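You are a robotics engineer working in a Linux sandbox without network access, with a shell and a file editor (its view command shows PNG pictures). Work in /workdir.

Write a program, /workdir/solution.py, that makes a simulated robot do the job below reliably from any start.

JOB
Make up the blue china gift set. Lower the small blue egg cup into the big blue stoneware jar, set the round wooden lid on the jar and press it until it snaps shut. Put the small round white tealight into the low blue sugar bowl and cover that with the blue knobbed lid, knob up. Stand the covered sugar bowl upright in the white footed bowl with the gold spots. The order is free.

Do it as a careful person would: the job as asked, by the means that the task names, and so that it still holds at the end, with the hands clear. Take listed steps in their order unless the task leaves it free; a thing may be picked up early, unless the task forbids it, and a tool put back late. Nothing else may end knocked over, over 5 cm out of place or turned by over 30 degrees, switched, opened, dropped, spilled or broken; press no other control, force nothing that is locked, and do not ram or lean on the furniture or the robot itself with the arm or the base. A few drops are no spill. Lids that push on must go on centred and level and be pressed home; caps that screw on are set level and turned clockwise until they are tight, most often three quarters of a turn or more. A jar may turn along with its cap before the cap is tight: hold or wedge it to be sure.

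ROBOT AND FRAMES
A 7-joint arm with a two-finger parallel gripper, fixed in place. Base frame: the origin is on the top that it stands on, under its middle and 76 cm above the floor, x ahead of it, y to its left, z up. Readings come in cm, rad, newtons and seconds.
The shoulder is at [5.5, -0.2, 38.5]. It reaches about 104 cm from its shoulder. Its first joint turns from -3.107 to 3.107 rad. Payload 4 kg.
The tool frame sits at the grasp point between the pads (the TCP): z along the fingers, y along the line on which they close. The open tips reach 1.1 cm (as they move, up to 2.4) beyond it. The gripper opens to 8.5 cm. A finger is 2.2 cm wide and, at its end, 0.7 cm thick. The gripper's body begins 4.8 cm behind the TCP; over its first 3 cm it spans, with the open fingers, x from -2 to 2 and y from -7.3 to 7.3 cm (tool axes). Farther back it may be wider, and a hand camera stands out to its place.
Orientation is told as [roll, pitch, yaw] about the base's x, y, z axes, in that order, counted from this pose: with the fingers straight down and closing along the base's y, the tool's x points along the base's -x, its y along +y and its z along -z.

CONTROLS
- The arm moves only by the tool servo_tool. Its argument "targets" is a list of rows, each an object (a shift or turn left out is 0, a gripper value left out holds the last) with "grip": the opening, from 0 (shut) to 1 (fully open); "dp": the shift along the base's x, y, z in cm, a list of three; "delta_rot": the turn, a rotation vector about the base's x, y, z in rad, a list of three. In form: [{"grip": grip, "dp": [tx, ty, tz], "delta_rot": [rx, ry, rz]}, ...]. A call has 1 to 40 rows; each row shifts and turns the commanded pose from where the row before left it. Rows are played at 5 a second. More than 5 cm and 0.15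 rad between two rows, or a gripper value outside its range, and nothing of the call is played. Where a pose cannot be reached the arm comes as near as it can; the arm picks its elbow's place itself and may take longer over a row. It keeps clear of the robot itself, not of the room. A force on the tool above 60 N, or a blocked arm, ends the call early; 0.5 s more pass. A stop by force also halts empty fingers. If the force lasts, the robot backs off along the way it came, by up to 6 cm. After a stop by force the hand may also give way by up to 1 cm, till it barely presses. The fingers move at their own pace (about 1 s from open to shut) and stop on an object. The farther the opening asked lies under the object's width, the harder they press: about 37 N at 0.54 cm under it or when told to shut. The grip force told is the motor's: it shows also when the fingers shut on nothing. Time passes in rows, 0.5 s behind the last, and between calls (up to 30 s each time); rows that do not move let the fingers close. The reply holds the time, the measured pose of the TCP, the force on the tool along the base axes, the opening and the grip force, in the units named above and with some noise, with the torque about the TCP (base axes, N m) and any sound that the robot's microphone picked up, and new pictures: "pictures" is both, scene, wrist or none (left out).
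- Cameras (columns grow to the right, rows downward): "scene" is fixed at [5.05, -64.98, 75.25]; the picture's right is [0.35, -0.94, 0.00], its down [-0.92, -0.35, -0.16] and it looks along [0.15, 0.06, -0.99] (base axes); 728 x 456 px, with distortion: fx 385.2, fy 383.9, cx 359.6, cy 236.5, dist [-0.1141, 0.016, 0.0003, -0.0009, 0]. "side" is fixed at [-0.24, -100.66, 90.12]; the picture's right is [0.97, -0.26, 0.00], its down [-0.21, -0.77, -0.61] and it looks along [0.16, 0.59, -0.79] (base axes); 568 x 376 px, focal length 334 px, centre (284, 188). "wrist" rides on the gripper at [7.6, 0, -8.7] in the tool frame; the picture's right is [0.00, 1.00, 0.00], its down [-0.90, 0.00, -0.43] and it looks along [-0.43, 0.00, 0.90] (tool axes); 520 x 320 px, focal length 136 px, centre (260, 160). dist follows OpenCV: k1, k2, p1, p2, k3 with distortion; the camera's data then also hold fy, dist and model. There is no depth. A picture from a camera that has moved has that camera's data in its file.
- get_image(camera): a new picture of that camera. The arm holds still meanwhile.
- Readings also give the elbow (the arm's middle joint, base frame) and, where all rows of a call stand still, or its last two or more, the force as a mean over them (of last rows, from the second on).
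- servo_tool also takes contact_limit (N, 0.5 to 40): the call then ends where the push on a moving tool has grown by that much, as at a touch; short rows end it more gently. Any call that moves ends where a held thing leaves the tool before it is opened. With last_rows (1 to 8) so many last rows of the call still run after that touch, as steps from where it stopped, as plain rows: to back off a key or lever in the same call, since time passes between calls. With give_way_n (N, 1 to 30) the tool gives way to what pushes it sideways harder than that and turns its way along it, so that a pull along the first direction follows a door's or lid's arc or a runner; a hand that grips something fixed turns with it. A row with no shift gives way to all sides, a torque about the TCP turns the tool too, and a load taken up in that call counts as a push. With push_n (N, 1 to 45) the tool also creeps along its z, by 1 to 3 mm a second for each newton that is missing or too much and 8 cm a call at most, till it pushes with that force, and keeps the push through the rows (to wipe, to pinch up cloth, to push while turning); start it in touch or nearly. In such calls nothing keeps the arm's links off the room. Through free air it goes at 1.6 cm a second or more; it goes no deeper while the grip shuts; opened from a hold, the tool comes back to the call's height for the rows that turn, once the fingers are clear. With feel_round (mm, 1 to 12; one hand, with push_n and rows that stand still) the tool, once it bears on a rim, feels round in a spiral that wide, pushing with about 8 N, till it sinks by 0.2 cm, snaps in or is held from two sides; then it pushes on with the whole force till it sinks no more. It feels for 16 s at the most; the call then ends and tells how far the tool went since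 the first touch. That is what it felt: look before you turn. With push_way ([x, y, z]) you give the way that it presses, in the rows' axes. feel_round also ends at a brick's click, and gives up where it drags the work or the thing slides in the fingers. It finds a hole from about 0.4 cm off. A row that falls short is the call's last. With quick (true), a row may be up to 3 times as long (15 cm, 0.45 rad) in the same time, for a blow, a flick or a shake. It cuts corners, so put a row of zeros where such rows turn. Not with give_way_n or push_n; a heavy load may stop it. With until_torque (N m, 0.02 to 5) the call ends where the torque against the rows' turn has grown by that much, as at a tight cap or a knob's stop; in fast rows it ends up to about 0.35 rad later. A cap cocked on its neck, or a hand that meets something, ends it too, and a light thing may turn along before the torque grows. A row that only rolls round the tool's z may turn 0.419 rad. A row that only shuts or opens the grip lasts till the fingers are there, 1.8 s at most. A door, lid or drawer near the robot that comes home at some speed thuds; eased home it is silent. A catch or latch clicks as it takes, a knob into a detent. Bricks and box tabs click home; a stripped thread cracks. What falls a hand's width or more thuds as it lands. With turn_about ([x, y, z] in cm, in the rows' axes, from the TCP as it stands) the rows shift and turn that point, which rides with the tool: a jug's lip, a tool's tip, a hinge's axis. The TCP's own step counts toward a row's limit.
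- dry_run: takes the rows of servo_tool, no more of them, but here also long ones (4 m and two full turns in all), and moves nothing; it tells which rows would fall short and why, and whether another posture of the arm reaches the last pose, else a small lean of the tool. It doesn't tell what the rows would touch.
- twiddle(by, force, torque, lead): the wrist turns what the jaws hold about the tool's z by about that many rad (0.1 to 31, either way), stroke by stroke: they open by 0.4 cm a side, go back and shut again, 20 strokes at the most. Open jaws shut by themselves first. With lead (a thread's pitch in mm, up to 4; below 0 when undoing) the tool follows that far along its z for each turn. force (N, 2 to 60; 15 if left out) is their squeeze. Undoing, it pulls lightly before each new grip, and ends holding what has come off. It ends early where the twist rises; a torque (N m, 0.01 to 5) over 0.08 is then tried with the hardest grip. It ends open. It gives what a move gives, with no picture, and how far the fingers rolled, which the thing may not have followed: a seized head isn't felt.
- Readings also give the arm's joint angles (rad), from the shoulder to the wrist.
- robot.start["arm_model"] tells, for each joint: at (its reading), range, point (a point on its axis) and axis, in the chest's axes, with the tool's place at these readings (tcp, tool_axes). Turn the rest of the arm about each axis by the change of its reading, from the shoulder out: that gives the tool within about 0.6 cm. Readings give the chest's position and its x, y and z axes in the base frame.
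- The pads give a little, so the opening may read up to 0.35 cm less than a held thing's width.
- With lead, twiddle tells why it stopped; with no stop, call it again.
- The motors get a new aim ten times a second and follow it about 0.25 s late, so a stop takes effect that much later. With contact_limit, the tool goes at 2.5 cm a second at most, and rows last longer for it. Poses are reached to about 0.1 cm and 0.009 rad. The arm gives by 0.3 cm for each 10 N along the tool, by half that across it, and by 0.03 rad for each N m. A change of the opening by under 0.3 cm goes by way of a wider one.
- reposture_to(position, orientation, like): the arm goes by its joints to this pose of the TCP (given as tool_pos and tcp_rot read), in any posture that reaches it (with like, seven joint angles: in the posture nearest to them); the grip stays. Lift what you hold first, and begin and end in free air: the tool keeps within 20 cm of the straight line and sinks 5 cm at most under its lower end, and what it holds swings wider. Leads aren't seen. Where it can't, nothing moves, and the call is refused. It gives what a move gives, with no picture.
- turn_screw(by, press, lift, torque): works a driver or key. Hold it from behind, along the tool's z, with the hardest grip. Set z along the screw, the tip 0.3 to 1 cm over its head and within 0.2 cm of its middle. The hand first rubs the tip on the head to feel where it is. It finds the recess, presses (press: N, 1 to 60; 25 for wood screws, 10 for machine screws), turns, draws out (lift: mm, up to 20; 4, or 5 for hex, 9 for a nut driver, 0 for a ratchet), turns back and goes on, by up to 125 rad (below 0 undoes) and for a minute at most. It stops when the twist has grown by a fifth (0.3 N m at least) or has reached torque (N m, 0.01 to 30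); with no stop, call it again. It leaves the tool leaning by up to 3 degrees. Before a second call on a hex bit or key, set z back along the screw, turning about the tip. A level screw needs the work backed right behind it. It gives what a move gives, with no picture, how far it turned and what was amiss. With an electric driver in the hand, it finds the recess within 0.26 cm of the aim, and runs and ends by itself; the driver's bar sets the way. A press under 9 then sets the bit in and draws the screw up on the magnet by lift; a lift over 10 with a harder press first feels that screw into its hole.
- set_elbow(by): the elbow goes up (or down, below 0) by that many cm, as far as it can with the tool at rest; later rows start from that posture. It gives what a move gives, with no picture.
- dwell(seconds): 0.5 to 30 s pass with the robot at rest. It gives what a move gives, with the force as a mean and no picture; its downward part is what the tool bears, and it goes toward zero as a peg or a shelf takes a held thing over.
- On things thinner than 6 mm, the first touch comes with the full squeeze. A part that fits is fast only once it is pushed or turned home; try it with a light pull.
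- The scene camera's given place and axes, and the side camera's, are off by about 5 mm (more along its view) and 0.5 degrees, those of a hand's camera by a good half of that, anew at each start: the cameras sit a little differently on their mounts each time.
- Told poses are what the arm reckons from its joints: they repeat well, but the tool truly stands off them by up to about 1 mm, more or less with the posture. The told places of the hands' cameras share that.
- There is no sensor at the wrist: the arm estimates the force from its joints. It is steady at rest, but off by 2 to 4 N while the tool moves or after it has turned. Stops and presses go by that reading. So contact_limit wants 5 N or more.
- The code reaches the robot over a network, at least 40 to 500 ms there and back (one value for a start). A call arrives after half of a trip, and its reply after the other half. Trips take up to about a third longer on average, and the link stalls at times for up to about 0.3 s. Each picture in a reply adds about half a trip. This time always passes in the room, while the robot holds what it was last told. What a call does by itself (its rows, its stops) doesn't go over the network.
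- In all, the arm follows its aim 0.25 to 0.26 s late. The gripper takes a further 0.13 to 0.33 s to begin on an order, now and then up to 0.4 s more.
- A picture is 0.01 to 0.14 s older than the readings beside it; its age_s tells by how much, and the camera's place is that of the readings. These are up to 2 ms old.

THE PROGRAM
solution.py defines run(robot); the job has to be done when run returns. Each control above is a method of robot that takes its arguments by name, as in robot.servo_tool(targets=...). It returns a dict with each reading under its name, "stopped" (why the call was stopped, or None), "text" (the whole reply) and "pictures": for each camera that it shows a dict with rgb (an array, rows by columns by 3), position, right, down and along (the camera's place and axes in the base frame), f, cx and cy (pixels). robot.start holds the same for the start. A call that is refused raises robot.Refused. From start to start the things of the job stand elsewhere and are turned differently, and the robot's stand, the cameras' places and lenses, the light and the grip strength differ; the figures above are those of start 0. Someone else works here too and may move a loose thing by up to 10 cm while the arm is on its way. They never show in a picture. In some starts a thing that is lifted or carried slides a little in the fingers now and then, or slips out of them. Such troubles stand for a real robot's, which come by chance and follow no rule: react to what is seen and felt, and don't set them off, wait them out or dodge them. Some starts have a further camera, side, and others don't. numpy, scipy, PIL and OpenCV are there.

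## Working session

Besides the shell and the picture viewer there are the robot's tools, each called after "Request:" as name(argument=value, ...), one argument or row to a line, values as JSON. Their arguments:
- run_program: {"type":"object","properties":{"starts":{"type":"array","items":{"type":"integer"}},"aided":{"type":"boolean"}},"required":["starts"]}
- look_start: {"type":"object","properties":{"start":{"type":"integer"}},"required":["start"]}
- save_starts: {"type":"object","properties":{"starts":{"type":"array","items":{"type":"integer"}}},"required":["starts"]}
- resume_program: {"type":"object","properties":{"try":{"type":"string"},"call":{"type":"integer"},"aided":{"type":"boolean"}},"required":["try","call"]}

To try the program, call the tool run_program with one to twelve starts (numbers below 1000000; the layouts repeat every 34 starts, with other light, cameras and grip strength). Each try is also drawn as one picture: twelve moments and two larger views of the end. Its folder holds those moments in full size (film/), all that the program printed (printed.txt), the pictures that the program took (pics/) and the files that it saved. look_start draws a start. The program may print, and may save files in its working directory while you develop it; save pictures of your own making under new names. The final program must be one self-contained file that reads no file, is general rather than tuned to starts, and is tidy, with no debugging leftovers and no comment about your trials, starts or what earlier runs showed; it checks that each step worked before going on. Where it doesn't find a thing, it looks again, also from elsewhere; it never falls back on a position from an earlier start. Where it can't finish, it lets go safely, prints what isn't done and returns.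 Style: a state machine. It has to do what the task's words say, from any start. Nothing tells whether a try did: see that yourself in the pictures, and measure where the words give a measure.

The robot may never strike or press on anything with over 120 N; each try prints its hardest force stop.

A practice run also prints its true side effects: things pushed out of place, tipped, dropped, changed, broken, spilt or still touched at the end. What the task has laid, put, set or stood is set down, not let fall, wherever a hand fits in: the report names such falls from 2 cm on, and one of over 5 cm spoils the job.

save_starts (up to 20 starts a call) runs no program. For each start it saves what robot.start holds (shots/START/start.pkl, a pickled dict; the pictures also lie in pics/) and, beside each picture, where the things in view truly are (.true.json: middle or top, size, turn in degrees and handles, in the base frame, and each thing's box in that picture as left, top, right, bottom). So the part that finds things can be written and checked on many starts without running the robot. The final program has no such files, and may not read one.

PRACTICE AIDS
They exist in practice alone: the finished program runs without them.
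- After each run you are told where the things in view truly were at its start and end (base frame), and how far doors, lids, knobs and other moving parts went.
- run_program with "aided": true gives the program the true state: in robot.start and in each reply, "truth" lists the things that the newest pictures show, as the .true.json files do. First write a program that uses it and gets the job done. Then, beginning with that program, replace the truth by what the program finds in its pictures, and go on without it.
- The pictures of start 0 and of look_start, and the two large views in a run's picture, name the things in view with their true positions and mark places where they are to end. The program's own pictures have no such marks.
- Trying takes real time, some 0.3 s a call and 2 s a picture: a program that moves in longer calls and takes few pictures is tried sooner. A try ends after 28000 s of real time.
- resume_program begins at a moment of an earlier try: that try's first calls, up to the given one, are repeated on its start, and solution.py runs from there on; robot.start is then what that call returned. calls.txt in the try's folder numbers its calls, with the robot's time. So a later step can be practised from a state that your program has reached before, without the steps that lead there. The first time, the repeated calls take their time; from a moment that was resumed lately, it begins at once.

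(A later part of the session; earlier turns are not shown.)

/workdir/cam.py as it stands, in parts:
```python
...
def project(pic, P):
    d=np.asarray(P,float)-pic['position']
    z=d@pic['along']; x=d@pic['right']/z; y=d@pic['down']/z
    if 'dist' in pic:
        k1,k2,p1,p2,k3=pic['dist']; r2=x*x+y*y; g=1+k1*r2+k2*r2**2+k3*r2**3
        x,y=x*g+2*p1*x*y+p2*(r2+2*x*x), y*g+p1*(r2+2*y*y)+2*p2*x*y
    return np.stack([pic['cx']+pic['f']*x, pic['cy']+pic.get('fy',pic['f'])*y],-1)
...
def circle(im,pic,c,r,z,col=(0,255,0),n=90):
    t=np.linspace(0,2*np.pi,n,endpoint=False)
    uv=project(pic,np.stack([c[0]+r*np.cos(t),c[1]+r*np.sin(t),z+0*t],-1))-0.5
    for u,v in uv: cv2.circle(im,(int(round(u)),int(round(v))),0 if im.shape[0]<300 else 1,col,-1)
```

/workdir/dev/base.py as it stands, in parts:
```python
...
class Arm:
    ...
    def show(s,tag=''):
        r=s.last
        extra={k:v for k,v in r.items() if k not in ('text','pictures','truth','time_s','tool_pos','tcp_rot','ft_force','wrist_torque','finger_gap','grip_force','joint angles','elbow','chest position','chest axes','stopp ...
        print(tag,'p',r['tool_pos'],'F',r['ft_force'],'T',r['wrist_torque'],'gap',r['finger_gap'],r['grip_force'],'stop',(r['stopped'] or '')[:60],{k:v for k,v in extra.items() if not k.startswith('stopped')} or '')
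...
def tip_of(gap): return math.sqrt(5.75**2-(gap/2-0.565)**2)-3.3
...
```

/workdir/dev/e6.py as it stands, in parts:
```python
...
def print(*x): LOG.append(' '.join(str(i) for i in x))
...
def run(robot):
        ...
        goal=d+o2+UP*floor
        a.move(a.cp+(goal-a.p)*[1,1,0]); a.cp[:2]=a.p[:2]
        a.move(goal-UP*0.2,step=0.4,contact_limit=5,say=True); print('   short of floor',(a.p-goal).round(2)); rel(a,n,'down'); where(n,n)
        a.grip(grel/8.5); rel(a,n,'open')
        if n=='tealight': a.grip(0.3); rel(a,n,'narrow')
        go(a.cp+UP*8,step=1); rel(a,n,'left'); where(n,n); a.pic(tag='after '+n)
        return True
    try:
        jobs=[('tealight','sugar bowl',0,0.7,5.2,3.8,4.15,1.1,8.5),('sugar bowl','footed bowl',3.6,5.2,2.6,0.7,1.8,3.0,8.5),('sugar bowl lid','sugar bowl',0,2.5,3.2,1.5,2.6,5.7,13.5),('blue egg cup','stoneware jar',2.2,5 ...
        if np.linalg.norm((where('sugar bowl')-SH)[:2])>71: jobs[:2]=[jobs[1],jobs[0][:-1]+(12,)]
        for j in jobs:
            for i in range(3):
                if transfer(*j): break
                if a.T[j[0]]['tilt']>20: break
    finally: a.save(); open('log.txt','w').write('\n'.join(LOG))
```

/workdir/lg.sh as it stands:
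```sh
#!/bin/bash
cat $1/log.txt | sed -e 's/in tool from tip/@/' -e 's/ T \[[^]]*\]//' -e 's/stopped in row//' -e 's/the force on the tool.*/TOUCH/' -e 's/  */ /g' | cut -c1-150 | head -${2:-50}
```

```bash
cd /workdir && ./lg.sh $(ls -d runs/* | tail -1)
```

```text
== tealight lean 0.00 h -0.52 -0.52 clear 1.6
 shut tealight [7.7, -61.5, 0.9] tilt 0 @ [-0.05 0. -0.17] gap 3.81 37.0 F [-0.1, 1.9, 2.3] t 15.0
 lift tealight [7.7, -61.5, 2.9] tilt 0 @ [-0.1 -0.01 -0.13] gap 3.81 36.7 F [-1.4, 1.0, 2.2] t 17.0
 lift tealight [7.8, -61.5, 9.4] tilt 0 @ [-0.08 -0.06 -0.15] gap 3.75 37.1 F [-1.5, 0.6, 2.2] t 19.3
 carried tealight [23.7, -68.4, 9.3] tilt 0 @ [-0.15 -0.11 -0.11] gap 3.75 36.5 F [-2.1, 1.3, 1.9] t 22.5
move err [0.01 0. 1.09] 0.004 p [23.61, -68.4, 4.98] F [0.0, 0.7, 1.2] gap 3.75 37.0 stop 20: TOUCH
 short of floor [0.01 0. 0.89]
 down tealight [23.7, -68.4, 2.8] tilt 0 @ [-0.02 -0.08 -0.12] gap 3.75 37.0 F [0.0, 0.7, 1.2] t 29.6
 open tealight [23.7, -68.4, 1.7] tilt 0 @ [-0.04 -0.07 1.02] gap 3.83 0.1 F [0.3, -0.1, 1.2] t 31.8
 narrow tealight [23.7, -68.3, 1.6] tilt 0 @ [-0.05 -0.09 0.93] gap 2.51 0.0 F [0.3, 0.0, 0.7] t 33.6
 left tealight [23.7, -68.3, 1.6] tilt 0 @ [-0.09 -0.08 8.96] gap 2.51 0.0 F [1.2, 0.4, 1.3] t 36.6
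== sugar bowl lean 0.14 h -1.40 -1.05 clear 2.6
 shut sugar bowl [23.8, -68.1, 3.3] tilt 0 @ [-0.41 -3.52 1.9 ] gap 0.68 36.9 F [1.8, -0.3, 0.6] t 52.0
 lift sugar bowl [23.8, -68.1, 5.1] tilt 0 @ [-0.45 -3.54 1.98] gap 0.68 37.1 F [1.7, 0.3, -2.9] t 53.9
 lift sugar bowl [23.6, -68.0, 11.5] tilt 3 @ [-0.32 -3.42 2.1 ] gap 0.68 37.0 F [1.6, 0.2, -3.3] t 56.1
 MOVED tealight [ 23.8 -68.1 1.7] [ 23.7 -68. 9.8] tilt 3 t 56.1
 carried sugar bowl [2.2, -76.0, 11.4] tilt 3 @ [-0.3 -3.46 2.2 ] gap 0.68 36.6 F [2.4, -0.8, -3.7] t 59.7
 MOVED tealight [ 23.7 -68. 9.8] [ 2.3 -76. 9.8] tilt 3 t 59.7
move err [-0.01 -0.14 0.55] 0.003 p [0.95, -72.98, 10.97] F [-1.3, 0.1, -1.3] gap 0.68 36.8 stop 15: TOUCH
 short of floor [-0.01 -0.14 0.35]
 down sugar bowl [2.3, -76.2, 6.4] tilt 2 @ [-0.37 -3.47 2.12] gap 0.68 36.8 F [-1.3, 0.1, -1.3] t 66.1
 MOVED tealight [ 2.3 -76. 9.8] [ 2.3 -76.2 4.8] tilt 2 t 66.1
 open sugar bowl [2.3, -76.2, 6.3] tilt 2 @ [-0.39 -3.57 2.28] gap 1.81 0.2 F [-1.2, 0.5, -0.4] t 68.2
 left sugar bowl [2.3, -76.2, 6.3] tilt 2 @ [-1.45 -3.6 10.12] gap 1.81 0.0 F [-1.0, 0.9, 0.0] t 71.2
== sugar bowl lid lean 0.14 h -0.35 0.00 clear 4.8
 shut sugar bowl lid [21.6, -50.6, 1.8] tilt 0 @ [-0.05 -0.07 0.71] gap 1.97 36.3 F [-0.6, 1.3, 1.8] t 87.2
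 lift sugar bowl lid [21.6, -50.6, 3.8] tilt 0 @ [-0.05 -0.06 0.72] gap 1.97 36.9 F [-1.9, 0.5, 0.9] t 89.2
 lift sugar bowl lid [21.6, -50.6, 15.3] tilt 0 @ [-0.13 -0.03 0.73] gap 1.97 37.0 F [-1.7, 1.5, 0.4] t 92.1
 carried sugar bowl lid [2.4, -76.3, 14.6] tilt 0 @ [-0.03 -0.03 1.31] gap 1.92 37.1 F [-0.8, 1.7, 1.1] t 96.4
move err [-0.05 -0.07 1.22] 0.006 p [2.27, -75.93, 14.44] F [-0.8, -0.3, 1.3] gap 1.92 36.6 stop 13: TOUCH
 short of floor [-0.05 -0.07 1.02]
 down sugar bowl lid [2.4, -76.3, 10.7] tilt 0 @ [-0.17 -0.17 1.32] gap 1.92 36.6 F [-0.8, -0.3, 1.3] t 102.2
 open sugar bowl lid [2.4, -76.3, 10.7] tilt 0 @ [-0.1 -0.06 1.35] gap 2.65 0.1 F [-0.8, -0.4, 0.2] t 104.6
 left sugar bowl lid [2.4, -76.3, 10.7] tilt 0 @ [-1.14 -0.02 9.28] gap 2.65 0.0 F [-1.2, -1.4, 0.0] t 107.4
== blue egg cup lean 0.00 h 0.17 1.05 clear 9.0
 shut blue egg cup [25.5, -16.0, 3.1] tilt 1 @ [-0.14 -2.1 2.06] gap 0.68 35.9 F [-0.2, 1.6, 4.1] t 125.5
 lift blue egg cup [25.4, -16.2, 4.9] tilt 5 @ [-0.1 -1.96 2.19] gap 0.65 36.3 F [-0.1, -0.1, -0.4] t 127.4
 lift blue egg cup [25.4, -16.2, 16.5] tilt 5 @ [-0.07 -1.96 2.18] gap 0.65 35.9 F [-0.5, -0.1, -0.7] t 130.4
 carried blue egg cup [5.1, -48.3, 15.7] tilt 6 @ [-0.07 -1.88 2.86] gap 0.59 35.9 F [-0.2, -0.3, 0.1] t 135.3
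move err [ 0.03 -0.05 0.92] 0.003 p [4.18, -50.13, 8.96] F [-1.0, -0.9, -1.0] gap 0.59 35.8 stop 33: TOUCH
 short of floor [ 0.03 -0.05 0.72]
 down blue egg cup [5.2, -48.3, 3.7] tilt 4 @ [-0.11 -2.09 2.82] gap 0.59 35.8 F [-1.0, -0.9, -1.0] t 145.2
 open blue egg cup [5.1, -48.1, 3.5] tilt 0 @ [-0.31 -2.21 3.02] gap 1.19 0.0 F [-1.0, -0.7, -0.2] t 147.4
 left blue egg cup [5.1, -48.1, 3.5] tilt 0 @ [-0.3 -2.26 11.01] gap 1.19 0.1 F [-1.2, 0.1, 0.0] t 150.4
```

```bash
cd /workdir && python3 - <<'E'
s=open('dev/e6.py').read()
s=s.replace("0,0.7,5.2,3.8,4.15,1.1,8.5","0,0.35,5.2,3.8,4.25,0.75,8.5").replace("3.6,5.2,2.6,0.7,1.8,3.0,8.5","3.6,4.7,2.8,0.7,2.2,3.0,8.5").replace("0,2.5,3.2,1.5,2.6,5.7,13.5","0,2.15,3.4,1.9,2.8,5.8,12").replace("2.2,5.1,2.0,0.6,1.2,0.7,13.5,2.1","2.1,4.5,2.0,0.6,1.3,0.4,14,2.0")
open('dev/e6.py','w').write(s)
E
cat dev/base.py dev/kin.py dev/e6.py > solution.py
```

```text
(no output)
```

Request:
run_program(
  starts=[1,2,4,7,9,16,27,28],
  aided=true,
)

```text
start 1: the program crashed; ended at 63 s after 46 calls; force stops 0; side effects: tealight is still touched; picture: runs/011_start1/film.png
truly, at the start (base frame, cm): blue egg cup middle [-0.4, 24.5, 3.1], turned -57.0 degrees; stoneware jar middle [47.5, 6.2, 6.1], turned -5.0 degrees; tealight middle [57.0, 4.9, 0.9], turned 79.0 degrees; sugar bowl middle [71.5, 25.7, 3.3], turned 62.0 degrees; sugar bowl lid middle [57.2, 24.2, 1.8], turned -97.0 degrees; footed bowl middle [76.3, 2.2, 3.4], turned 180.0 degrees; woven basket middle [42.8, -16.9, 8.7], turned -180.0 degrees; plastic wrap middle [57.9, -16.3, 3.8]; fringed towel middle [42.5, -16.2, 2.0], its own corners [[48.6, -22.1, 2.3], [36.3, -22.2, 1.6], [36.4, -22.9, 3.7], [48.6, -22.5, 3.3]], 26% lying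 open; espresso cup middle [57.9, -15.2, 3.7], turned 180.0 degrees; towel tassel middle [34.1, -21.6, 1.8]; round wooden tray middle [42.0, -16.7, 1.1], turned 180.0 degrees; towel tassel middle [33.7, -19.7, 2.1]; towel tassel middle [33.6, -18.2, 2.2]; towel tassel middle [33.6, -16.5, 2.2]; square saucer middle [57.8, -16.3, 0.7], turned -178.0 degrees
truly, at the end (base frame, cm): blue egg cup middle [-0.4, 24.5, 3.1], turned -57.0 degrees; stoneware jar middle [47.5, 6.2, 6.1], turned -5.0 degrees; tealight middle [68.2, 25.9, 7.3], turned -134.0 degrees; sugar bowl middle [71.6, 25.6, 3.3], turned 65.0 degrees; sugar bowl lid middle [57.2, 24.2, 1.8], turned -97.0 degrees; footed bowl middle [76.3, 2.2, 3.4], turned 180.0 degrees; coffee mug middle [84.6, 13.0, 5.9], turned 180.0 degrees; china coaster middle [85.7, 13.2, 0.6], turned 180.0 degrees; lid middle [35.0, 20.0, 1.4], turned 180.0 degrees; smoked glass leaf dish middle [87.8, -2.4, 1.2], turned 180.0 degrees; beaded purse middle [73.9, -15.5, 0.7], turned 177.0 degrees; plastic wrap middle [57.9, -16.3, 3.8]; espresso cup middle [57.9, -15.2, 3.7], turned 180.0 degrees; square saucer middle [57.8, -16.3, 0.7], turned -178.0 degrees; right long flap middle [109.4, 11.5, 17.1], turned to 104.0 degrees (shut 0.0, open 150.0)
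truly, parts that move: right long flap turns from 0 (shut) to 150 (open) degrees: 104 at the start, 104 to 104 on the way, 104 at the end
Traceback (most recent call last):
  File "solution.py", line 194, in run
    if transfer(*j): break
       ~~~~~~~~^^^^
  File "solution.py", line 169, in transfer
    go(c+o,step=1.2)
    ~~^^^^^^^^^^^^^^
  File "solution.py", line 143, in go
    if not r['stopped']: raise RuntimeError('go')
                         ^^^^^^^^^^^^^^^^^^^^^^^^
RuntimeError: go

start 2: the program ran to its end; ended at 128 s after 148 calls; force stops 0; side effects: none; picture: runs/011_start2/film.png
truly, at the start (base frame, cm): blue egg cup middle [26.8, 11.8, 3.1], turned 174.0 degrees; stoneware jar middle [36.8, -28.5, 6.1], turned -143.0 degrees; tealight middle [53.2, -38.1, 0.9], turned -43.0 degrees; sugar bowl middle [70.4, -34.6, 3.3], turned 130.0 degrees; sugar bowl lid middle [51.3, -21.3, 1.8], turned -159.0 degrees; footed bowl middle [55.5, -52.3, 3.4], turned 135.0 degrees; lid middle [38.9, -10.6, 1.4], turned 135.0 degrees
truly, at the end (base frame, cm): blue egg cup middle [35.3, -28.0, 3.5], turned 168.0 degrees; stoneware jar middle [36.8, -28.5, 6.1], turned -143.0 degrees; tealight middle [55.6, -52.2, 4.8], turned -41.0 degrees; sugar bowl middle [55.5, -52.3, 6.4], turned 125.0 degrees; sugar bowl lid middle [55.6, -52.3, 10.7], turned -157.0 degrees; footed bowl middle [55.5, -52.3, 3.4], turned 135.0 degrees; lamp switch middle [25.1, -22.4, 4.7], slid to 0.0 (shut 0.0, open 0.7); driftwood lamp middle [22.4, -20.9, 4.3], turned 43.0 degrees; lid middle [38.9, -10.6, 1.4], turned 135.0 degrees; towel tassel middle [17.4, -31.7, 2.2]; woven basket middle [18.3, -42.2, 8.7], turned 135.0 degrees; towel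 tassel middle [16.1, -32.2, 1.8]; fringed towel middle [18.6, -41.5, 2.0], its own corners [[18.8, -50.0, 2.3], [10.0, -41.4, 1.6], [9.5, -42.0, 3.7], [18.4, -50.3, 3.3]], 26% lying open; towel tassel middle [14.6, -33.1, 2.0]; plastic wrap middle [29.4, -52.4, 3.8]; round wooden tray middle [18.0, -41.5, 1.1], turned 135.0 degrees
truly, parts that move: right long flap turns from 0 (shut) to 150 (open) degrees: 104 at the start, 104 to 104 on the way, 104 at the end; purse flap turns from 0 (shut) to 165 (open) degrees: 165 at the start, 165 to 165 on the way, 165 at the end; lamp switch slides from 0 (shut) to 7 (open) mm: 0 at the start, 0 to 0 on the way, 0 at the end

start 4: the program ran to its end; ended at 129 s after 134 calls; force stops 0; side effects: none; picture: runs/011_start4/film.png
truly, at the start (base frame, cm): blue egg cup middle [8.5, 24.5, 3.1], turned -162.0 degrees; stoneware jar middle [50.1, 8.6, 6.1], turned -86.0 degrees; tealight middle [66.0, 3.8, 0.9], turned 0.0 degrees; sugar bowl middle [70.4, 20.2, 3.3], turned -131.0 degrees; sugar bowl lid middle [50.6, 23.0, 1.8], turned -122.0 degrees; footed bowl middle [76.3, 2.2, 3.4], turned 180.0 degrees; woven basket middle [42.8, -16.9, 8.7], turned -180.0 degrees; driftwood lamp middle [30.7, 1.1, 4.3], turned 88.0 degrees; towel tassel middle [34.7, -10.2, 2.2]; plastic wrap middle [57.9, -16.3, 3.8]; fringed towel middle [42.5, -16.2, 2.0], its own corners [[48.6, -22.1, 2.3], [36.3, -22.2, 1.6], [36.4, -22.9, 3.7], [48.6, -22.5, 3.3]], 26% lying open; towel tassel middle [34.2, -11.4, 1.8]; towel tassel middle [33.7, -13.1, 2.0]; espresso cup middle [57.9, -15.2, 3.7], turned 180.0 degrees; towel tassel middle [33.6, -14.6, 2.2]; round wooden tray middle [42.0, -16.7, 1.1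], turned 180.0 degrees
truly, at the end (base frame, cm): blue egg cup middle [48.6, 7.3, 3.5], turned -166.0 degrees; stoneware jar middle [50.1, 8.6, 6.1], turned -86.0 degrees; tealight middle [76.5, 2.1, 4.7], turned 8.0 degrees; sugar bowl middle [76.3, 2.2, 6.3], turned -127.0 degrees; sugar bowl lid middle [76.3, 2.2, 10.7], turned -115.0 degrees; footed bowl middle [76.3, 2.2, 3.4], turned -180.0 degrees; lamp switch middle [33.6, 1.9, 4.7], slid to 0.0 (shut 0.0, open 0.7); lid middle [35.0, 20.0, 1.4], turned 180.0 degrees; driftwood lamp middle [30.7, 1.1, 4.3], turned 88.0 degrees; towel tassel middle [34.7, -10.2, 2.2]; woven basket middle [42.8, -16.9, 8.7], turned -180.0 degrees; plastic wrap middle [57.9, -16.3, 3.8]; espresso cup middle [57.9, -15.2, 3.7], turned 180.0 degrees; towel tassel middle [34.2, -11.4, 1.8]; fringed towel middle [42.5, -16.2, 2.0], its own corners [[48.6, -22.1, 2.3], [36.3, -22.2, 1.6], [36.4, -22.9, 3.7], [48.6, -22.5, 3.3]], 26% lying open; square saucer middle [57.8, -16.3, 0.7], turned -178.0 degrees
truly, parts that move: purse flap turns from 0 (shut) to 165 (open) degrees: 165 at the start, 165 to 165 on the way, 165 at the end; right long flap turns from 0 (shut) to 150 (open) degrees: 104 at the start, 104 to 104 on the way, 104 at the end; lamp switch slides from 0 (shut) to 7 (open) mm: 0 at the start, 0 to 0 on the way, 0 at the end

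start 7: the program ran to its end; ended at 166 s after 133 calls; force stops 0; side effects: none; picture: runs/011_start7/film.png
truly, at the start (base frame, cm): blue egg cup middle [16.4, 20.5, 3.1], turned -14.0 degrees; stoneware jar middle [49.8, 1.8, 6.1], turned 83.0 degrees; tealight middle [65.7, 1.7, 0.9], turned -73.0 degrees; sugar bowl middle [80.9, 26.4, 3.3], turned -174.0 degrees; sugar bowl lid middle [47.6, 24.1, 1.8], turned 52.0 degrees; footed bowl middle [76.3, 2.2, 3.4], turned 180.0 degrees; woven basket middle [42.8, -16.9, 8.7], turned -180.0 degrees; plastic wrap middle [57.9, -16.3, 3.8]; espresso cup middle [57.9, -15.2, 3.7], turned 180.0 degrees; square saucer middle [57.8, -16.3, 0.7], turned -178.0 degrees; fringed towel middle [42.5, -16.2, 2.0], its own corners [[48.6, -22.1, 2.3], [36.3, -22.2, 1.6], [36.4, -22.9, 3.7], [48.6, -22.5, 3.3]], 26% lying open; round wooden tray middle [42.0, -16.7, 1.1], turned 180.0 degrees; towel tassel middle [34.7, -10.2, 2.2]; towel tassel middle [34.2, -11.4, 1.8]; towel tassel middle [33.7, -13.1, 2.0]; towel tassel middle [33.6, -14.6, 2.2]
truly, at the end (base frame, cm): blue egg cup middle [49.0, 0.1, 3.5], turned -11.0 degrees; stoneware jar middle [49.8, 1.8, 6.1], turned 83.0 degrees; tealight middle [76.7, 1.4, 4.7], turned -70.0 degrees; sugar bowl middle [76.3, 2.2, 6.3], turned -173.0 degrees; sugar bowl lid middle [76.3, 2.2, 10.7], turned 47.0 degrees; footed bowl middle [76.3, 2.2, 3.4], turned 179.0 degrees; lamp switch middle [33.6, 1.9, 4.7], slid to 0.0 (shut 0.0, open 0.7); woven basket middle [42.8, -16.9, 8.7], turned -180.0 degrees; plastic wrap middle [57.9, -16.3, 3.8]; espresso cup middle [57.9, -15.2, 3.7], turned 180.0 degrees; towel tassel middle [34.7, -10.2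, 2.2]; fringed towel middle [42.5, -16.2, 2.0], its own corners [[48.6, -22.1, 2.3], [36.3, -22.2, 1.6], [36.4, -22.9, 3.7], [48.6, -22.5, 3.3]], 26% lying open; driftwood lamp middle [30.7, 1.1, 4.3], turned 88.0 degrees; square saucer middle [57.8, -16.3, 0.7], turned -178.0 degrees; towel tassel middle [34.2, -11.4, 1.8]; round wooden tray middle [42.0, -16.7, 1.1], turned 180.0 degrees
truly, parts that move: right long flap turns from 0 (shut) to 150 (open) degrees: 104 at the start, 104 to 104 on the way, 104 at the end; near short flap turns from 0 (shut) to 150 (open) degrees: 104 at the start, 104 to 104 on the way, 104 at the end; purse flap turns from 0 (shut) to 165 (open) degrees: 165 at the start, 165 to 165 on the way, 165 at the end; lamp switch slides from 0 (shut) to 7 (open) mm: 0 at the start, 0 to 0 on the way, 0 at the end

start 9: the program ran to its end; ended at 134 s after 132 calls; force stops 0; side effects: none; picture: runs/011_start9/film.png
truly, at the start (base frame, cm): blue egg cup middle [8.1, 25.9, 3.1], turned 11.0 degrees; stoneware jar middle [48.5, 10.4, 6.1], turned 81.0 degrees; tealight middle [72.4, 15.8, 0.9], turned 170.0 degrees; sugar bowl middle [63.3, 11.2, 3.3], turned 174.0 degrees; sugar bowl lid middle [48.1, 24.2, 1.8], turned -80.0 degrees; footed bowl middle [76.3, 2.2, 3.4], turned 180.0 degrees; lid middle [35.0, 20.0, 1.4], turned 180.0 degrees
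truly, at the end (base frame, cm): blue egg cup middle [48.0, 8.6, 3.5], turned 11.0 degrees; stoneware jar middle [48.5, 10.4, 6.1], turned 81.0 degrees; tealight middle [76.7, 2.1, 4.7], turned 168.0 degrees; sugar bowl middle [76.3, 2.2, 6.3], turned 173.0 degrees; sugar bowl lid middle [76.2, 2.1, 10.7], turned -73.0 degrees; footed bowl middle [76.3, 2.2, 3.4], turned 180.0 degrees; lamp switch middle [33.6, 1.9, 4.7], slid to 0.0 (shut 0.0, open 0.7); lid middle [35.0, 20.0, 1.4], turned 180.0 degrees; driftwood lamp middle [30.7, 1.1, 4.3], turned 88.0 degrees; towel tassel middle [34.7, -10.2, 2.2]; woven basket middle [42.8, -16.9, 8.7], turned -180.0 degrees; towel tassel middle [34.2, -11.4, 1.8]; plastic wrap middle [57.9, -16.3, 3.8]; fringed towel middle [42.5, -16.2, 2.0], its own corners [[48.6, -22.1, 2.3], [36.3, -22.2, 1.6], [36.4, -22.9, 3.7], [48.6, -22.5, 3.3]], 26% lying open; towel tassel middle [33.7, -13.1, 2.0]; espresso cup middle [57.9, -15.2, 3.7], turned 180.0 degrees
truly, parts that move: right long flap turns from 0 (shut) to 150 (open) degrees: 104 at the start, 104 to 104 on the way, 104 at the end; purse flap turns from 0 (shut) to 165 (open) degrees: 165 at the start, 165 to 165 on the way, 165 at the end; parcel scale tare button slides from 0 (shut) to 2 (open) mm: -0 at the start, -0 to -0 on the way, -0 at the end; lamp switch slides from 0 (shut) to 7 (open) mm: 0 at the start, 0 to 0 on the way, 0 at the end

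start 16: the program crashed; ended at 47 s after 45 calls; force stops 0; side effects: tealight is still touched; picture: runs/011_start16/film.png
truly, at the start (base frame, cm): blue egg cup middle [23.1, 23.8, 3.1], turned -147.0 degrees; stoneware jar middle [46.4, 1.3, 6.1], turned -9.0 degrees; tealight middle [49.1, 12.2, 0.9], turned -63.0 degrees; sugar bowl middle [70.7, 20.3, 3.3], turned 26.0 degrees; sugar bowl lid middle [58.1, 18.1, 1.8], turned -4.0 degrees; footed bowl middle [76.3, 2.3, 3.4], turned -180.0 degrees; lid middle [35.0, 20.0, 1.4], turned 180.0 degrees; driftwood lamp middle [30.6, 1.1, 4.3], turned 88.0 degrees
truly, at the end (base frame, cm): blue egg cup middle [23.1, 23.8, 3.1], turned -147.0 degrees; stoneware jar middle [46.4, 1.3, 6.1], turned -9.0 degrees; tealight middle [67.6, 22.3, 7.3], turned -150.0 degrees; sugar bowl middle [70.7, 20.3, 3.3], turned 26.0 degrees; sugar bowl lid middle [58.1, 18.1, 1.8], turned -4.0 degrees; footed bowl middle [76.3, 2.3, 3.4], turned -180.0 degrees; coffee mug middle [84.6, 13.1, 5.9], turned -180.0 degrees; china coaster middle [85.6, 13.2, 0.6], turned 180.0 degrees; smoked glass leaf dish middle [87.8, -2.4, 1.2], turned 180.0 degrees; lid middle [35.0, 20.0, 1.4], turned 180.0 degrees; beaded purse middle [73.9, -15.5, 0.7], turned 177.0 degrees; plastic wrap middle [57.9, -16.3, 3.8]; espresso cup middle [57.9, -15.1, 3.7], turned -180.0 degrees; square saucer middle [57.8, -16.3, 0.7], turned -178.0 degrees; right long flap middle [109.4, 11.5, 17.1], turned to 104.0 degrees (shut 0.0, open 150.0)
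truly, parts that move: lamp switch slides from 0 (shut) to 7 (open) mm: 0 at the start, 0 to 0 on the way, 0 at the end; right long flap turns from 0 (shut) to 150 (open) degrees: 104 at the start, 104 to 104 on the way, 104 at the end
Traceback (most recent call last):
  File "solution.py", line 194, in run
    if transfer(*j): break
       ~~~~~~~~^^^^
  File "solution.py", line 169, in transfer
    go(c+o,step=1.2)
    ~~^^^^^^^^^^^^^^
  File "solution.py", line 143, in go
    if not r['stopped']: raise RuntimeError('go')
                         ^^^^^^^^^^^^^^^^^^^^^^^^
RuntimeError: go

start 27: the program crashed; ended at 81 s after 81 calls; force stops 0; side effects: mug was pushed out of place; tealight is still touched; picture: runs/011_start27/film.png
truly, at the start (base frame, cm): blue egg cup middle [25.0, -16.2, 3.1], turned -142.0 degrees; stoneware jar middle [8.7, -51.6, 6.1], turned -11.0 degrees; tealight middle [7.7, -63.5, 0.9], turned -26.0 degrees; sugar bowl middle [26.0, -86.7, 3.3], turned -107.0 degrees; sugar bowl lid middle [22.3, -63.5, 1.8], turned -176.0 degrees; footed bowl middle [2.3, -76.2, 3.4], turned 90.0 degrees; lid middle [20.0, -35.0, 1.4], turned 90.0 degrees; driftwood lamp middle [1.1, -30.6, 4.3], turned -2.0 degrees
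truly, at the end (base frame, cm): blue egg cup middle [25.0, -16.2, 3.1], turned -142.0 degrees; stoneware jar middle [8.7, -51.6, 6.1], turned -11.0 degrees; tealight middle [22.3, -63.7, 4.4], turned 172.0 degrees; sugar bowl middle [1.2, -75.8, 6.3], turned -99.0 degrees; sugar bowl lid middle [22.3, -63.5, 1.8], turned -176.0 degrees; footed bowl middle [1.2, -75.8, 3.4], turned 85.0 degrees; coffee mug middle [12.1, -84.8, 5.9], turned 121.0 degrees; china coaster middle [13.1, -85.7, 0.6], turned 90.0 degrees; lid middle [20.0, -35.0, 1.4], turned 90.0 degrees; smoked glass leaf dish middle [-2.4, -87.8, 1.2], turned 90.0 degrees; plastic wrap middle [-16.2, -57.9, 3.8]; espresso cup middle [-15.1, -58.0, 3.7], turned 90.0 degrees; square saucer middle [-16.3, -57.9, 0.7], turned 92.0 degrees; beaded purse middle [-15.5, -73.9, 0.7], turned 87.0 degrees; driftwood lamp middle [1.1, -30.6, 4.3], turned -2.0 degrees; towel tassel middle [-10.1, -34.7, 2.2]
truly, parts that move: right long flap turns from 0 (shut) to 150 (open) degrees: 104 at the start, 104 to 104 on the way, 104 at the end; near short flap turns from 0 (shut) to 150 (open) degrees: 104 at the start, 104 to 104 on the way, 104 at the end; far short flap turns from 0 (shut) to 150 (open) degrees: 104 at the start, 104 to 104 on the way, 104 at the end; purse flap turns from 0 (shut) to 165 (open) degrees: 165 at the start, 165 to 165 on the way, 165 at the end
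Traceback (most recent call last):
  File "solution.py", line 194, in run
    if transfer(*j): break
       ~~~~~~~~^^^^
  File "solution.py", line 169, in transfer
    go(c+o,step=1.2)
    ~~^^^^^^^^^^^^^^
  File "solution.py", line 143, in go
    if not r['stopped']: raise RuntimeError('go')
                         ^^^^^^^^^^^^^^^^^^^^^^^^
RuntimeError: go

start 28: the program ran to its end; ended at 209 s after 152 calls; force stops 0; side effects: none; picture: runs/011_start28/film.png
truly, at the start (base frame, cm): blue egg cup middle [5.0, 25.7, 3.1], turned 95.0 degrees; stoneware jar middle [49.7, 8.2, 6.1], turned 146.0 degrees; tealight middle [57.5, -5.4, 0.9], turned 127.0 degrees; sugar bowl middle [71.8, 22.9, 3.3], turned 89.0 degrees; sugar bowl lid middle [55.8, 24.3, 1.8], turned -25.0 degrees; footed bowl middle [76.3, 2.2, 3.4], turned 180.0 degrees; woven basket middle [42.8, -16.9, 8.7], turned -180.0 degrees; driftwood lamp middle [30.7, 1.1, 4.3], turned 88.0 degrees; towel tassel middle [34.7, -10.2, 2.2]; lid middle [35.0, 20.0, 1.4], turned 180.0 degrees; towel tassel middle [34.2, -11.4, 1.8]; plastic wrap middle [57.9, -16.3, 3.8]; fringed towel middle [42.5, -16.2, 2.0], its own corners [[48.6, -22.1, 2.3], [36.3, -22.2, 1.6], [36.4, -22.9, 3.7], [48.6, -22.5, 3.3]], 26% lying open; towel tassel middle [33.7, -13.1, 2.0]; towel tassel middle [33.6, -14.6, 2.2]; espresso cup middle [57.9, -15.2, 3.7], turned 180.0 degrees
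truly, at the end (base frame, cm): blue egg cup middle [49.1, 6.3, 3.5], turned 98.0 degrees; stoneware jar middle [49.7, 8.2, 6.1], turned 146.0 degrees; tealight middle [76.2, 2.1, 4.7], turned 126.0 degrees; sugar bowl middle [76.2, 2.2, 6.3], turned 92.0 degrees; sugar bowl lid middle [76.5, 1.9, 11.2], turned -60.0 degrees; footed bowl middle [76.3, 2.2, 3.4], turned -180.0 degrees; lamp switch middle [33.6, 1.9, 4.7], slid to 0.0 (shut 0.0, open 0.7); lid middle [35.0, 20.0, 1.4], turned 180.0 degrees; driftwood lamp middle [30.7, 1.1, 4.3], turned 88.0 degrees; towel tassel middle [34.7, -10.2, 2.2]; woven basket middle [42.8, -16.9, 8.7], turned -180.0 degrees; plastic wrap middle [57.9, -16.3, 3.8]; towel tassel middle [34.2, -11.4, 1.8]; espresso cup middle [57.9, -15.2, 3.7], turned 180.0 degrees; fringed towel middle [42.5, -16.2, 2.0], its own corners [[48.6, -22.1, 2.3], [36.3, -22.2, 1.6], [36.4, -22.9, 3.7], [48.6, -22.5, 3.3]], 26% lying open; square saucer middle [57.8, -16.3, 0.7], turned -178.0 degrees
truly, parts that move: purse flap turns from 0 (shut) to 165 (open) degrees: 165 at the start, 165 to 165 on the way, 165 at the end; right long flap turns from 0 (shut) to 150 (open) degrees: 104 at the start, 104 to 104 on the way, 104 at the end; lamp switch slides from 0 (shut) to 7 (open) mm: 0 at the start, 0 to 0 on the way, 0 at the end
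```

```bash
cd /workdir; cat > sm.py <<'E'
import sys,re,glob
for d in sorted(glob.glob('runs/*'))[-int(sys.argv[1]):]:
    print('#',d,end='')
    for l in open(d+'/log.txt'):
        l=l.strip()
        if l.startswith('=='): print('\n',l[3:],end=' | ')
        elif 'in tool from tip' in l:
            m=re.match(r'(\w+) .*?\[(.*?)\] tilt (\d+) in tool from tip \[(.*?)\] gap ([\d.-]+) ([\d.]+)',l); v=m[4].split()
            if m[1] in('narrow','open'): continue
            print(m[1][0]+(':z'+m[2].split()[-1] if m[1] in('down','left') else ':%.1f,%.1f'%(float(v[0]),float(v[2])))+'/'+m[3]+('' if float(m[6])>25 or m[1]=='left' else ' F'+m[6])+(' g'+m[5] if m[1]=='shut' or float(m[5])<.3 else ''),end=' ')
        elif 'MOVED' in l and not('tealight' in l and 'sugar bowl l' in last): print('<<',re.sub(' +',' ',l),'>>',end=' ')
        elif 'GO FAIL' in l: print('<<',l[:35],l[l.find('gap'):][:110],'>>',end=' ')
        if l.startswith('=='): last=l
    print()
E
python3 sm.py 8 | cut -c1-420
```

```text
# runs/011_start1
 tealight lean 0.49 h 2.09 1.57 clear 1.5 | s:-0.0,-0.5/0 F24.1 g3.76 l:-0.0,-0.5/0 F23.7 l:-0.2,-0.4/0 F23.9 c:0.1,-0.5/0 F23.9 d:z5.6/0 F23.8 l:z13.7/0 
 sugar bowl lean 0.14 h -1.92 -1.57 clear -1.5 | << GO FAILED p [68.14, 26.19, 8.45] F  gap 3.76 23.2 stop >> 
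# runs/011_start16
 tealight lean 0.24 h -1.05 -1.05 clear 1.5 | s:0.0,-0.6/0 g3.78 l:0.1,-0.6/0 l:0.0,-0.6/0 c:0.1,-0.6/0 d:z4.4/0 l:z12.5/0 
 sugar bowl lean 0.00 h -2.44 -2.09 clear -1.5 | << GO FAILED p [67.85, 22.5, 8.52] F [ gap 3.74 24.5 stop >> 
# runs/011_start2
 sugar bowl lean 0.00 h -2.44 -2.09 clear 9.0 | s:-0.0,1.1/5 g0.72 l:0.1,1.2/5 l:0.3,10.0/0 g0.0 
 sugar bowl lean 0.00 h -2.44 -2.09 clear 9.0 | s:0.0,1.1/5 g0.72 l:-0.1,1.1/5 l:-0.1,1.0/5 c:-0.0,1.1/5 d:z6.5/5 l:z6.3/5 
 tealight lean 0.00 h -2.27 -2.09 clear 1.6 | s:-0.2,-0.5/0 g3.8 l:-0.1,-0.5/0 l:-0.2,-0.5/0 c:-0.1,-0.4/0 d:z6.2/0 l:z4.8/0 
 sugar bowl lid lean 0.00 h -1.92 -1.57 clear 1.8 | s:-0.0,0.3/0 g1.96 l:0.0,0.3/0 l:-0.0,0.3/0 c:-0.0,0.3/0 d:z10.7/0 l:z10.7/0 
 blue egg cup lean 0.00 h 0.87 2.09 clear 9.0 | s:-0.0,1.4/3 g0.68 l:-0.0,1.5/5 l:-0.0,1.6/6 c:0.0,1.5/6 d:z3.7/5 l:z3.5/0 
# runs/011_start27
 sugar bowl lean 0.63 h -0.35 0.00 clear 8.9 | s:-1.2,0.4/7 F20.0 g0.88 l:-1.2,0.5/7 F19.9 l:-1.2,0.5/7 F20.1 c:-1.2,0.5/7 F19.6 << MOVED footed bowl [ 2.3 -76.2 3.4] [ 1.2 -75.9 3.4] tilt 0 t 20.1 >> c:-1.2,0.5/7 F20.0 d:z6.9/7 F20.2 l:z6.3/4 
 tealight lean 0.14 h 2.09 0.52 clear 1.9 | s:0.1,-0.5/0 F19.6 g3.81 l:0.2,-0.5/1 F19.6 l:0.1,-0.5/1 F19.7 c:0.1,-0.5/0 F19.5 d:z6.3/1 F19.2 l:z14.3/1 
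 sugar bowl lid lean 0.14 h -0.87 -0.52 clear 5.2 | << GO FAILED p [22.46, -63.43, 5.08] F gap 3.72 6.2 stop >> 
# runs/011_start28
 tealight lean 0.00 h -2.09 -2.62 clear 3.4 | s:-0.0,-0.6/0 g3.8 l:0.0,-0.5/0 l:-0.1,-0.6/0 c:0.1,-0.6/0 d:z3.1/0 l:z1.7/0 
 sugar bowl lean 0.00 h -2.44 -2.09 clear 2.2 | s:0.0,1.1/5 g0.72 l:-0.0,1.2/5 l:-0.0,1.2/5 c:-0.0,1.1/5 d:z6.5/6 l:z6.3/5 
 sugar bowl lid lean 0.00 h -2.44 -2.09 clear 2.0 | s:0.0,0.3/0 g2.0 l:0.0,0.3/0 l:0.1,0.3/0 << GO FAILED p [66.92, 12.12, 16.71] F gap 0.0 31.2 stop stopped in row 9: the held thing left the tool; the commande >> c:-2.8,12.4/0 g0.0 
 sugar bowl lid lean 0.00 h -1.92 -1.57 clear 4.4 | s:0.3,0.4/0 g2.0 l:0.3,0.3/0 l:0.3,0.7/2 c:0.4,0.6/2 d:z11.3/2 l:z11.2/8 
 blue egg cup lean 0.00 h 1.22 2.62 clear 1.7 | s:0.0,1.5/2 g0.68 l:0.0,1.7/6 l:0.1,1.6/6 c:-0.0,1.6/6 d:z3.9/6 l:z3.5/0 
# runs/011_start4
 tealight lean 0.00 h -0.35 -0.52 clear 2.6 | s:0.0,-0.5/0 F22.5 g3.8 l:0.1,-0.4/0 F22.8 l:0.1,-0.4/0 F22.5 c:-0.0,-0.4/0 F22.5 d:z3.1/0 F22.8 l:z1.7/0 
 sugar bowl lean 0.00 h -2.44 -2.09 clear 2.2 | s:0.0,1.1/5 F22.6 g0.71 l:0.0,1.7/2 F22.5 l:-0.0,1.7/2 F23.2 c:0.0,1.6/3 F22.4 d:z6.4/3 F23.1 l:z6.3/2 
 sugar bowl lid lean 0.00 h -1.05 -0.52 clear 2.8 | s:0.0,0.4/0 F22.7 g1.99 l:0.0,0.4/0 F22.9 l:-0.0,0.5/0 F23.0 c:-0.0,0.5/0 F23.0 d:z10.7/0 F22.8 l:z10.7/0 
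 blue egg cup lean 0.00 h 0.87 2.09 clear 1.5 | s:-0.0,1.4/2 F22.8 g0.67 l:-0.1,1.6/5 F22.2 l:-0.1,1.6/5 F22.3 c:-0.0,2.1/6 F21.5 d:z3.7/5 F21.8 l:z3.5/0 
# runs/011_start7
 sugar bowl lean 0.24 h -0.87 -0.52 clear 9.0 | s:-0.6,1.0/5 F19.6 g0.72 l:-0.6,1.0/5 F19.8 l:-0.6,1.0/5 F19.3 c:-0.6,0.9/6 F19.5 d:z6.6/6 F19.4 l:z6.3/7 
 tealight lean 0.00 h -2.62 -2.62 clear 1.2 | s:-0.1,-0.6/0 F19.3 g3.8 l:0.0,-0.5/0 F19.3 l:-0.1,-0.5/0 F19.4 c:-0.1,-0.7/0 F19.6 d:z9.8/0 F19.8 l:z4.7/5 
 sugar bowl lid lean 0.00 h -2.62 -2.09 clear 5.1 | s:-0.1,0.5/0 F19.7 g1.97 l:-0.1,0.5/0 F19.8 l:-0.1,0.5/0 F19.7 c:-0.2,0.6/0 F19.2 d:z11.6/0 F20.0 l:z10.7/1 
 blue egg cup lean 0.14 h 1.57 2.62 clear 4.3 | s:-0.3,1.7/1 F20.0 g0.72 l:-0.3,1.7/4 F19.6 l:-0.3,1.8/4 F19.6 c:-0.2,1.7/4 F19.8 d:z4.5/4 F19.8 l:z3.5/0 
# runs/011_start9
 tealight lean 0.00 h -2.62 -2.62 clear 2.1 | s:-0.0,-0.6/0 g3.81 l:-0.1,-0.6/0 l:-0.1,-0.4/0 c:-0.1,-0.5/0 d:z3.2/0 l:z1.7/0 
 sugar bowl lean 0.00 h -2.27 -2.09 clear 1.7 | s:0.0,1.0/6 g0.7 l:0.0,1.0/6 l:0.0,1.0/6 c:-0.0,1.1/7 d:z6.9/6 l:z6.3/1 
 sugar bowl lid lean 0.00 h -1.05 -0.52 clear 2.3 | s:0.0,0.3/0 g1.95 l:0.1,0.2/0 l:0.1,0.2/0 c:-0.0,0.9/0 d:z11.0/0 l:z10.7/1 
 blue egg cup lean 0.00 h 1.40 2.62 clear 1.7 | s:0.1,1.6/3 g0.67 l:0.0,1.7/6 l:0.1,1.7/6 c:0.0,1.7/6 d:z4.1/6 l:z3.5/0 
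```

```bash
cd /workdir
cat > data.py <<'E'
import pickle, json, glob, numpy as np
N=['blue egg cup','stoneware jar','lid','tealight','sugar bowl','sugar bowl lid','footed bowl']
def shot(s):
    d=pickle.load(open(f'shots/{s}/start.pkl','rb')); T={}
    for c in d['pictures']:
        for th in json.load(open(f'shots/{s}/pics/000_{c}.true.json'))['things']:
            if th['name'] in N: T[th['name']]=np.array([*th['centre'][:2],0])
    f=T['footed bowl']; a=round((np.arctan2(f[1],f[0]))/(np.pi/4))*np.pi/4
    Z=np.array([[np.cos(a),-np.sin(a),0],[np.sin(a),np.cos(a),0],[0,0,1]])
    T.setdefault('lid',Z@[35,20,0])
    return d,T,Z
E
cat > p.py <<'E'
from data import *; from cam import *
rng=np.random.default_rng(0)
im=np.full((700,1400,3),255,np.uint8)
cols={'table':(0,0,160),'floor':(0,0,0),'lid':(0,200,255),'tea':(0,200,0),'jarin':(160,160,160),'cap':(255,160,160),'bowl':(255,0,255),'jar':(255,0,0)}
for s in range(40):
    d,T,Z=shot(s)
    def disc(n,r,z,k=6):
        t=rng.uniform(0,7,k); q=r*np.sqrt(rng.uniform(0,1,k)); return T[n]+np.stack([q*np.cos(t),q*np.sin(t),z+0*t],1)
    for c,p in d['pictures'].items():
        if c=='wrist': continue
        tb=np.vstack([np.stack([rng.uniform(20,80,10),rng.uniform(-45,-35,10),np.zeros(10)],1),np.stack([rng.uniform(25,70,40),rng.uniform(14,28,40),np.zeros(40)],1)])@Z.T
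        uv=project(p,tb); ok=np.ones(len(tb),bool)
        for n in N:
            for z in (0,3,6,12) if 'jar' in n else (2,): ok&=np.linalg.norm(uv-project(p,T[n]+[0,0,z]),axis=1)>7*p['f']/np.linalg.norm(T[n]-p['position'])
        S={'table':tb[ok],'floor':np.stack([rng.uniform(30,80,6),rng.uniform(36,45,6),np.zeros(6)],1)@Z.T,'lid':disc('lid',4,2.7),'tea':disc('tealight',.6,1.5,3),'jarin':disc('stoneware jar',3.5,12.2),'cap':disc('sugar bowl lid',2.5,1.5),'bowl':disc('sugar bowl',3,4.5),'jar':disc('stoneware jar',2,1)}
        for k,P in S.items():
            for u,v in project(p,P).astype(int):
                if 0<=v<p['rgb'].shape[0] and 0<=u<p['rgb'].shape[1]:
                    R,G,B=p['rgb'][v,u]+8.
                    x=int(280+np.log(R/B)*180)
                    cv2.circle(im,(x,int(380-np.log(R/G)*350)),1,cols[k],-1); cv2.circle(im,(700+x,int(690-G*2.5)),1,cols[k],-1)
for t in np.arange(-1.5,2.1,.5):
    for o in (0,700): cv2.line(im,(o+int(280+t*180),0),(o+int(280+t*180),700),(220,220,220)); cv2.putText(im,str(t),(o+int(280+t*180),12),0,.4,(0,0,0))
for t in np.arange(-.8,1.1,.2): cv2.line(im,(0,int(380-t*350)),(700,int(380-t*350)),(220,220,220)); cv2.putText(im,'%.1f'%t,(0,int(380-t*350)),0,.4,(0,0,0))
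for t in range(0,260,50): cv2.putText(im,str(t),(700,int(690-t*2.5)),0,.4,(0,0,0))
cv2.imwrite('v/a.png',im)
E
python3 p.py
```

```text
(no output)
```

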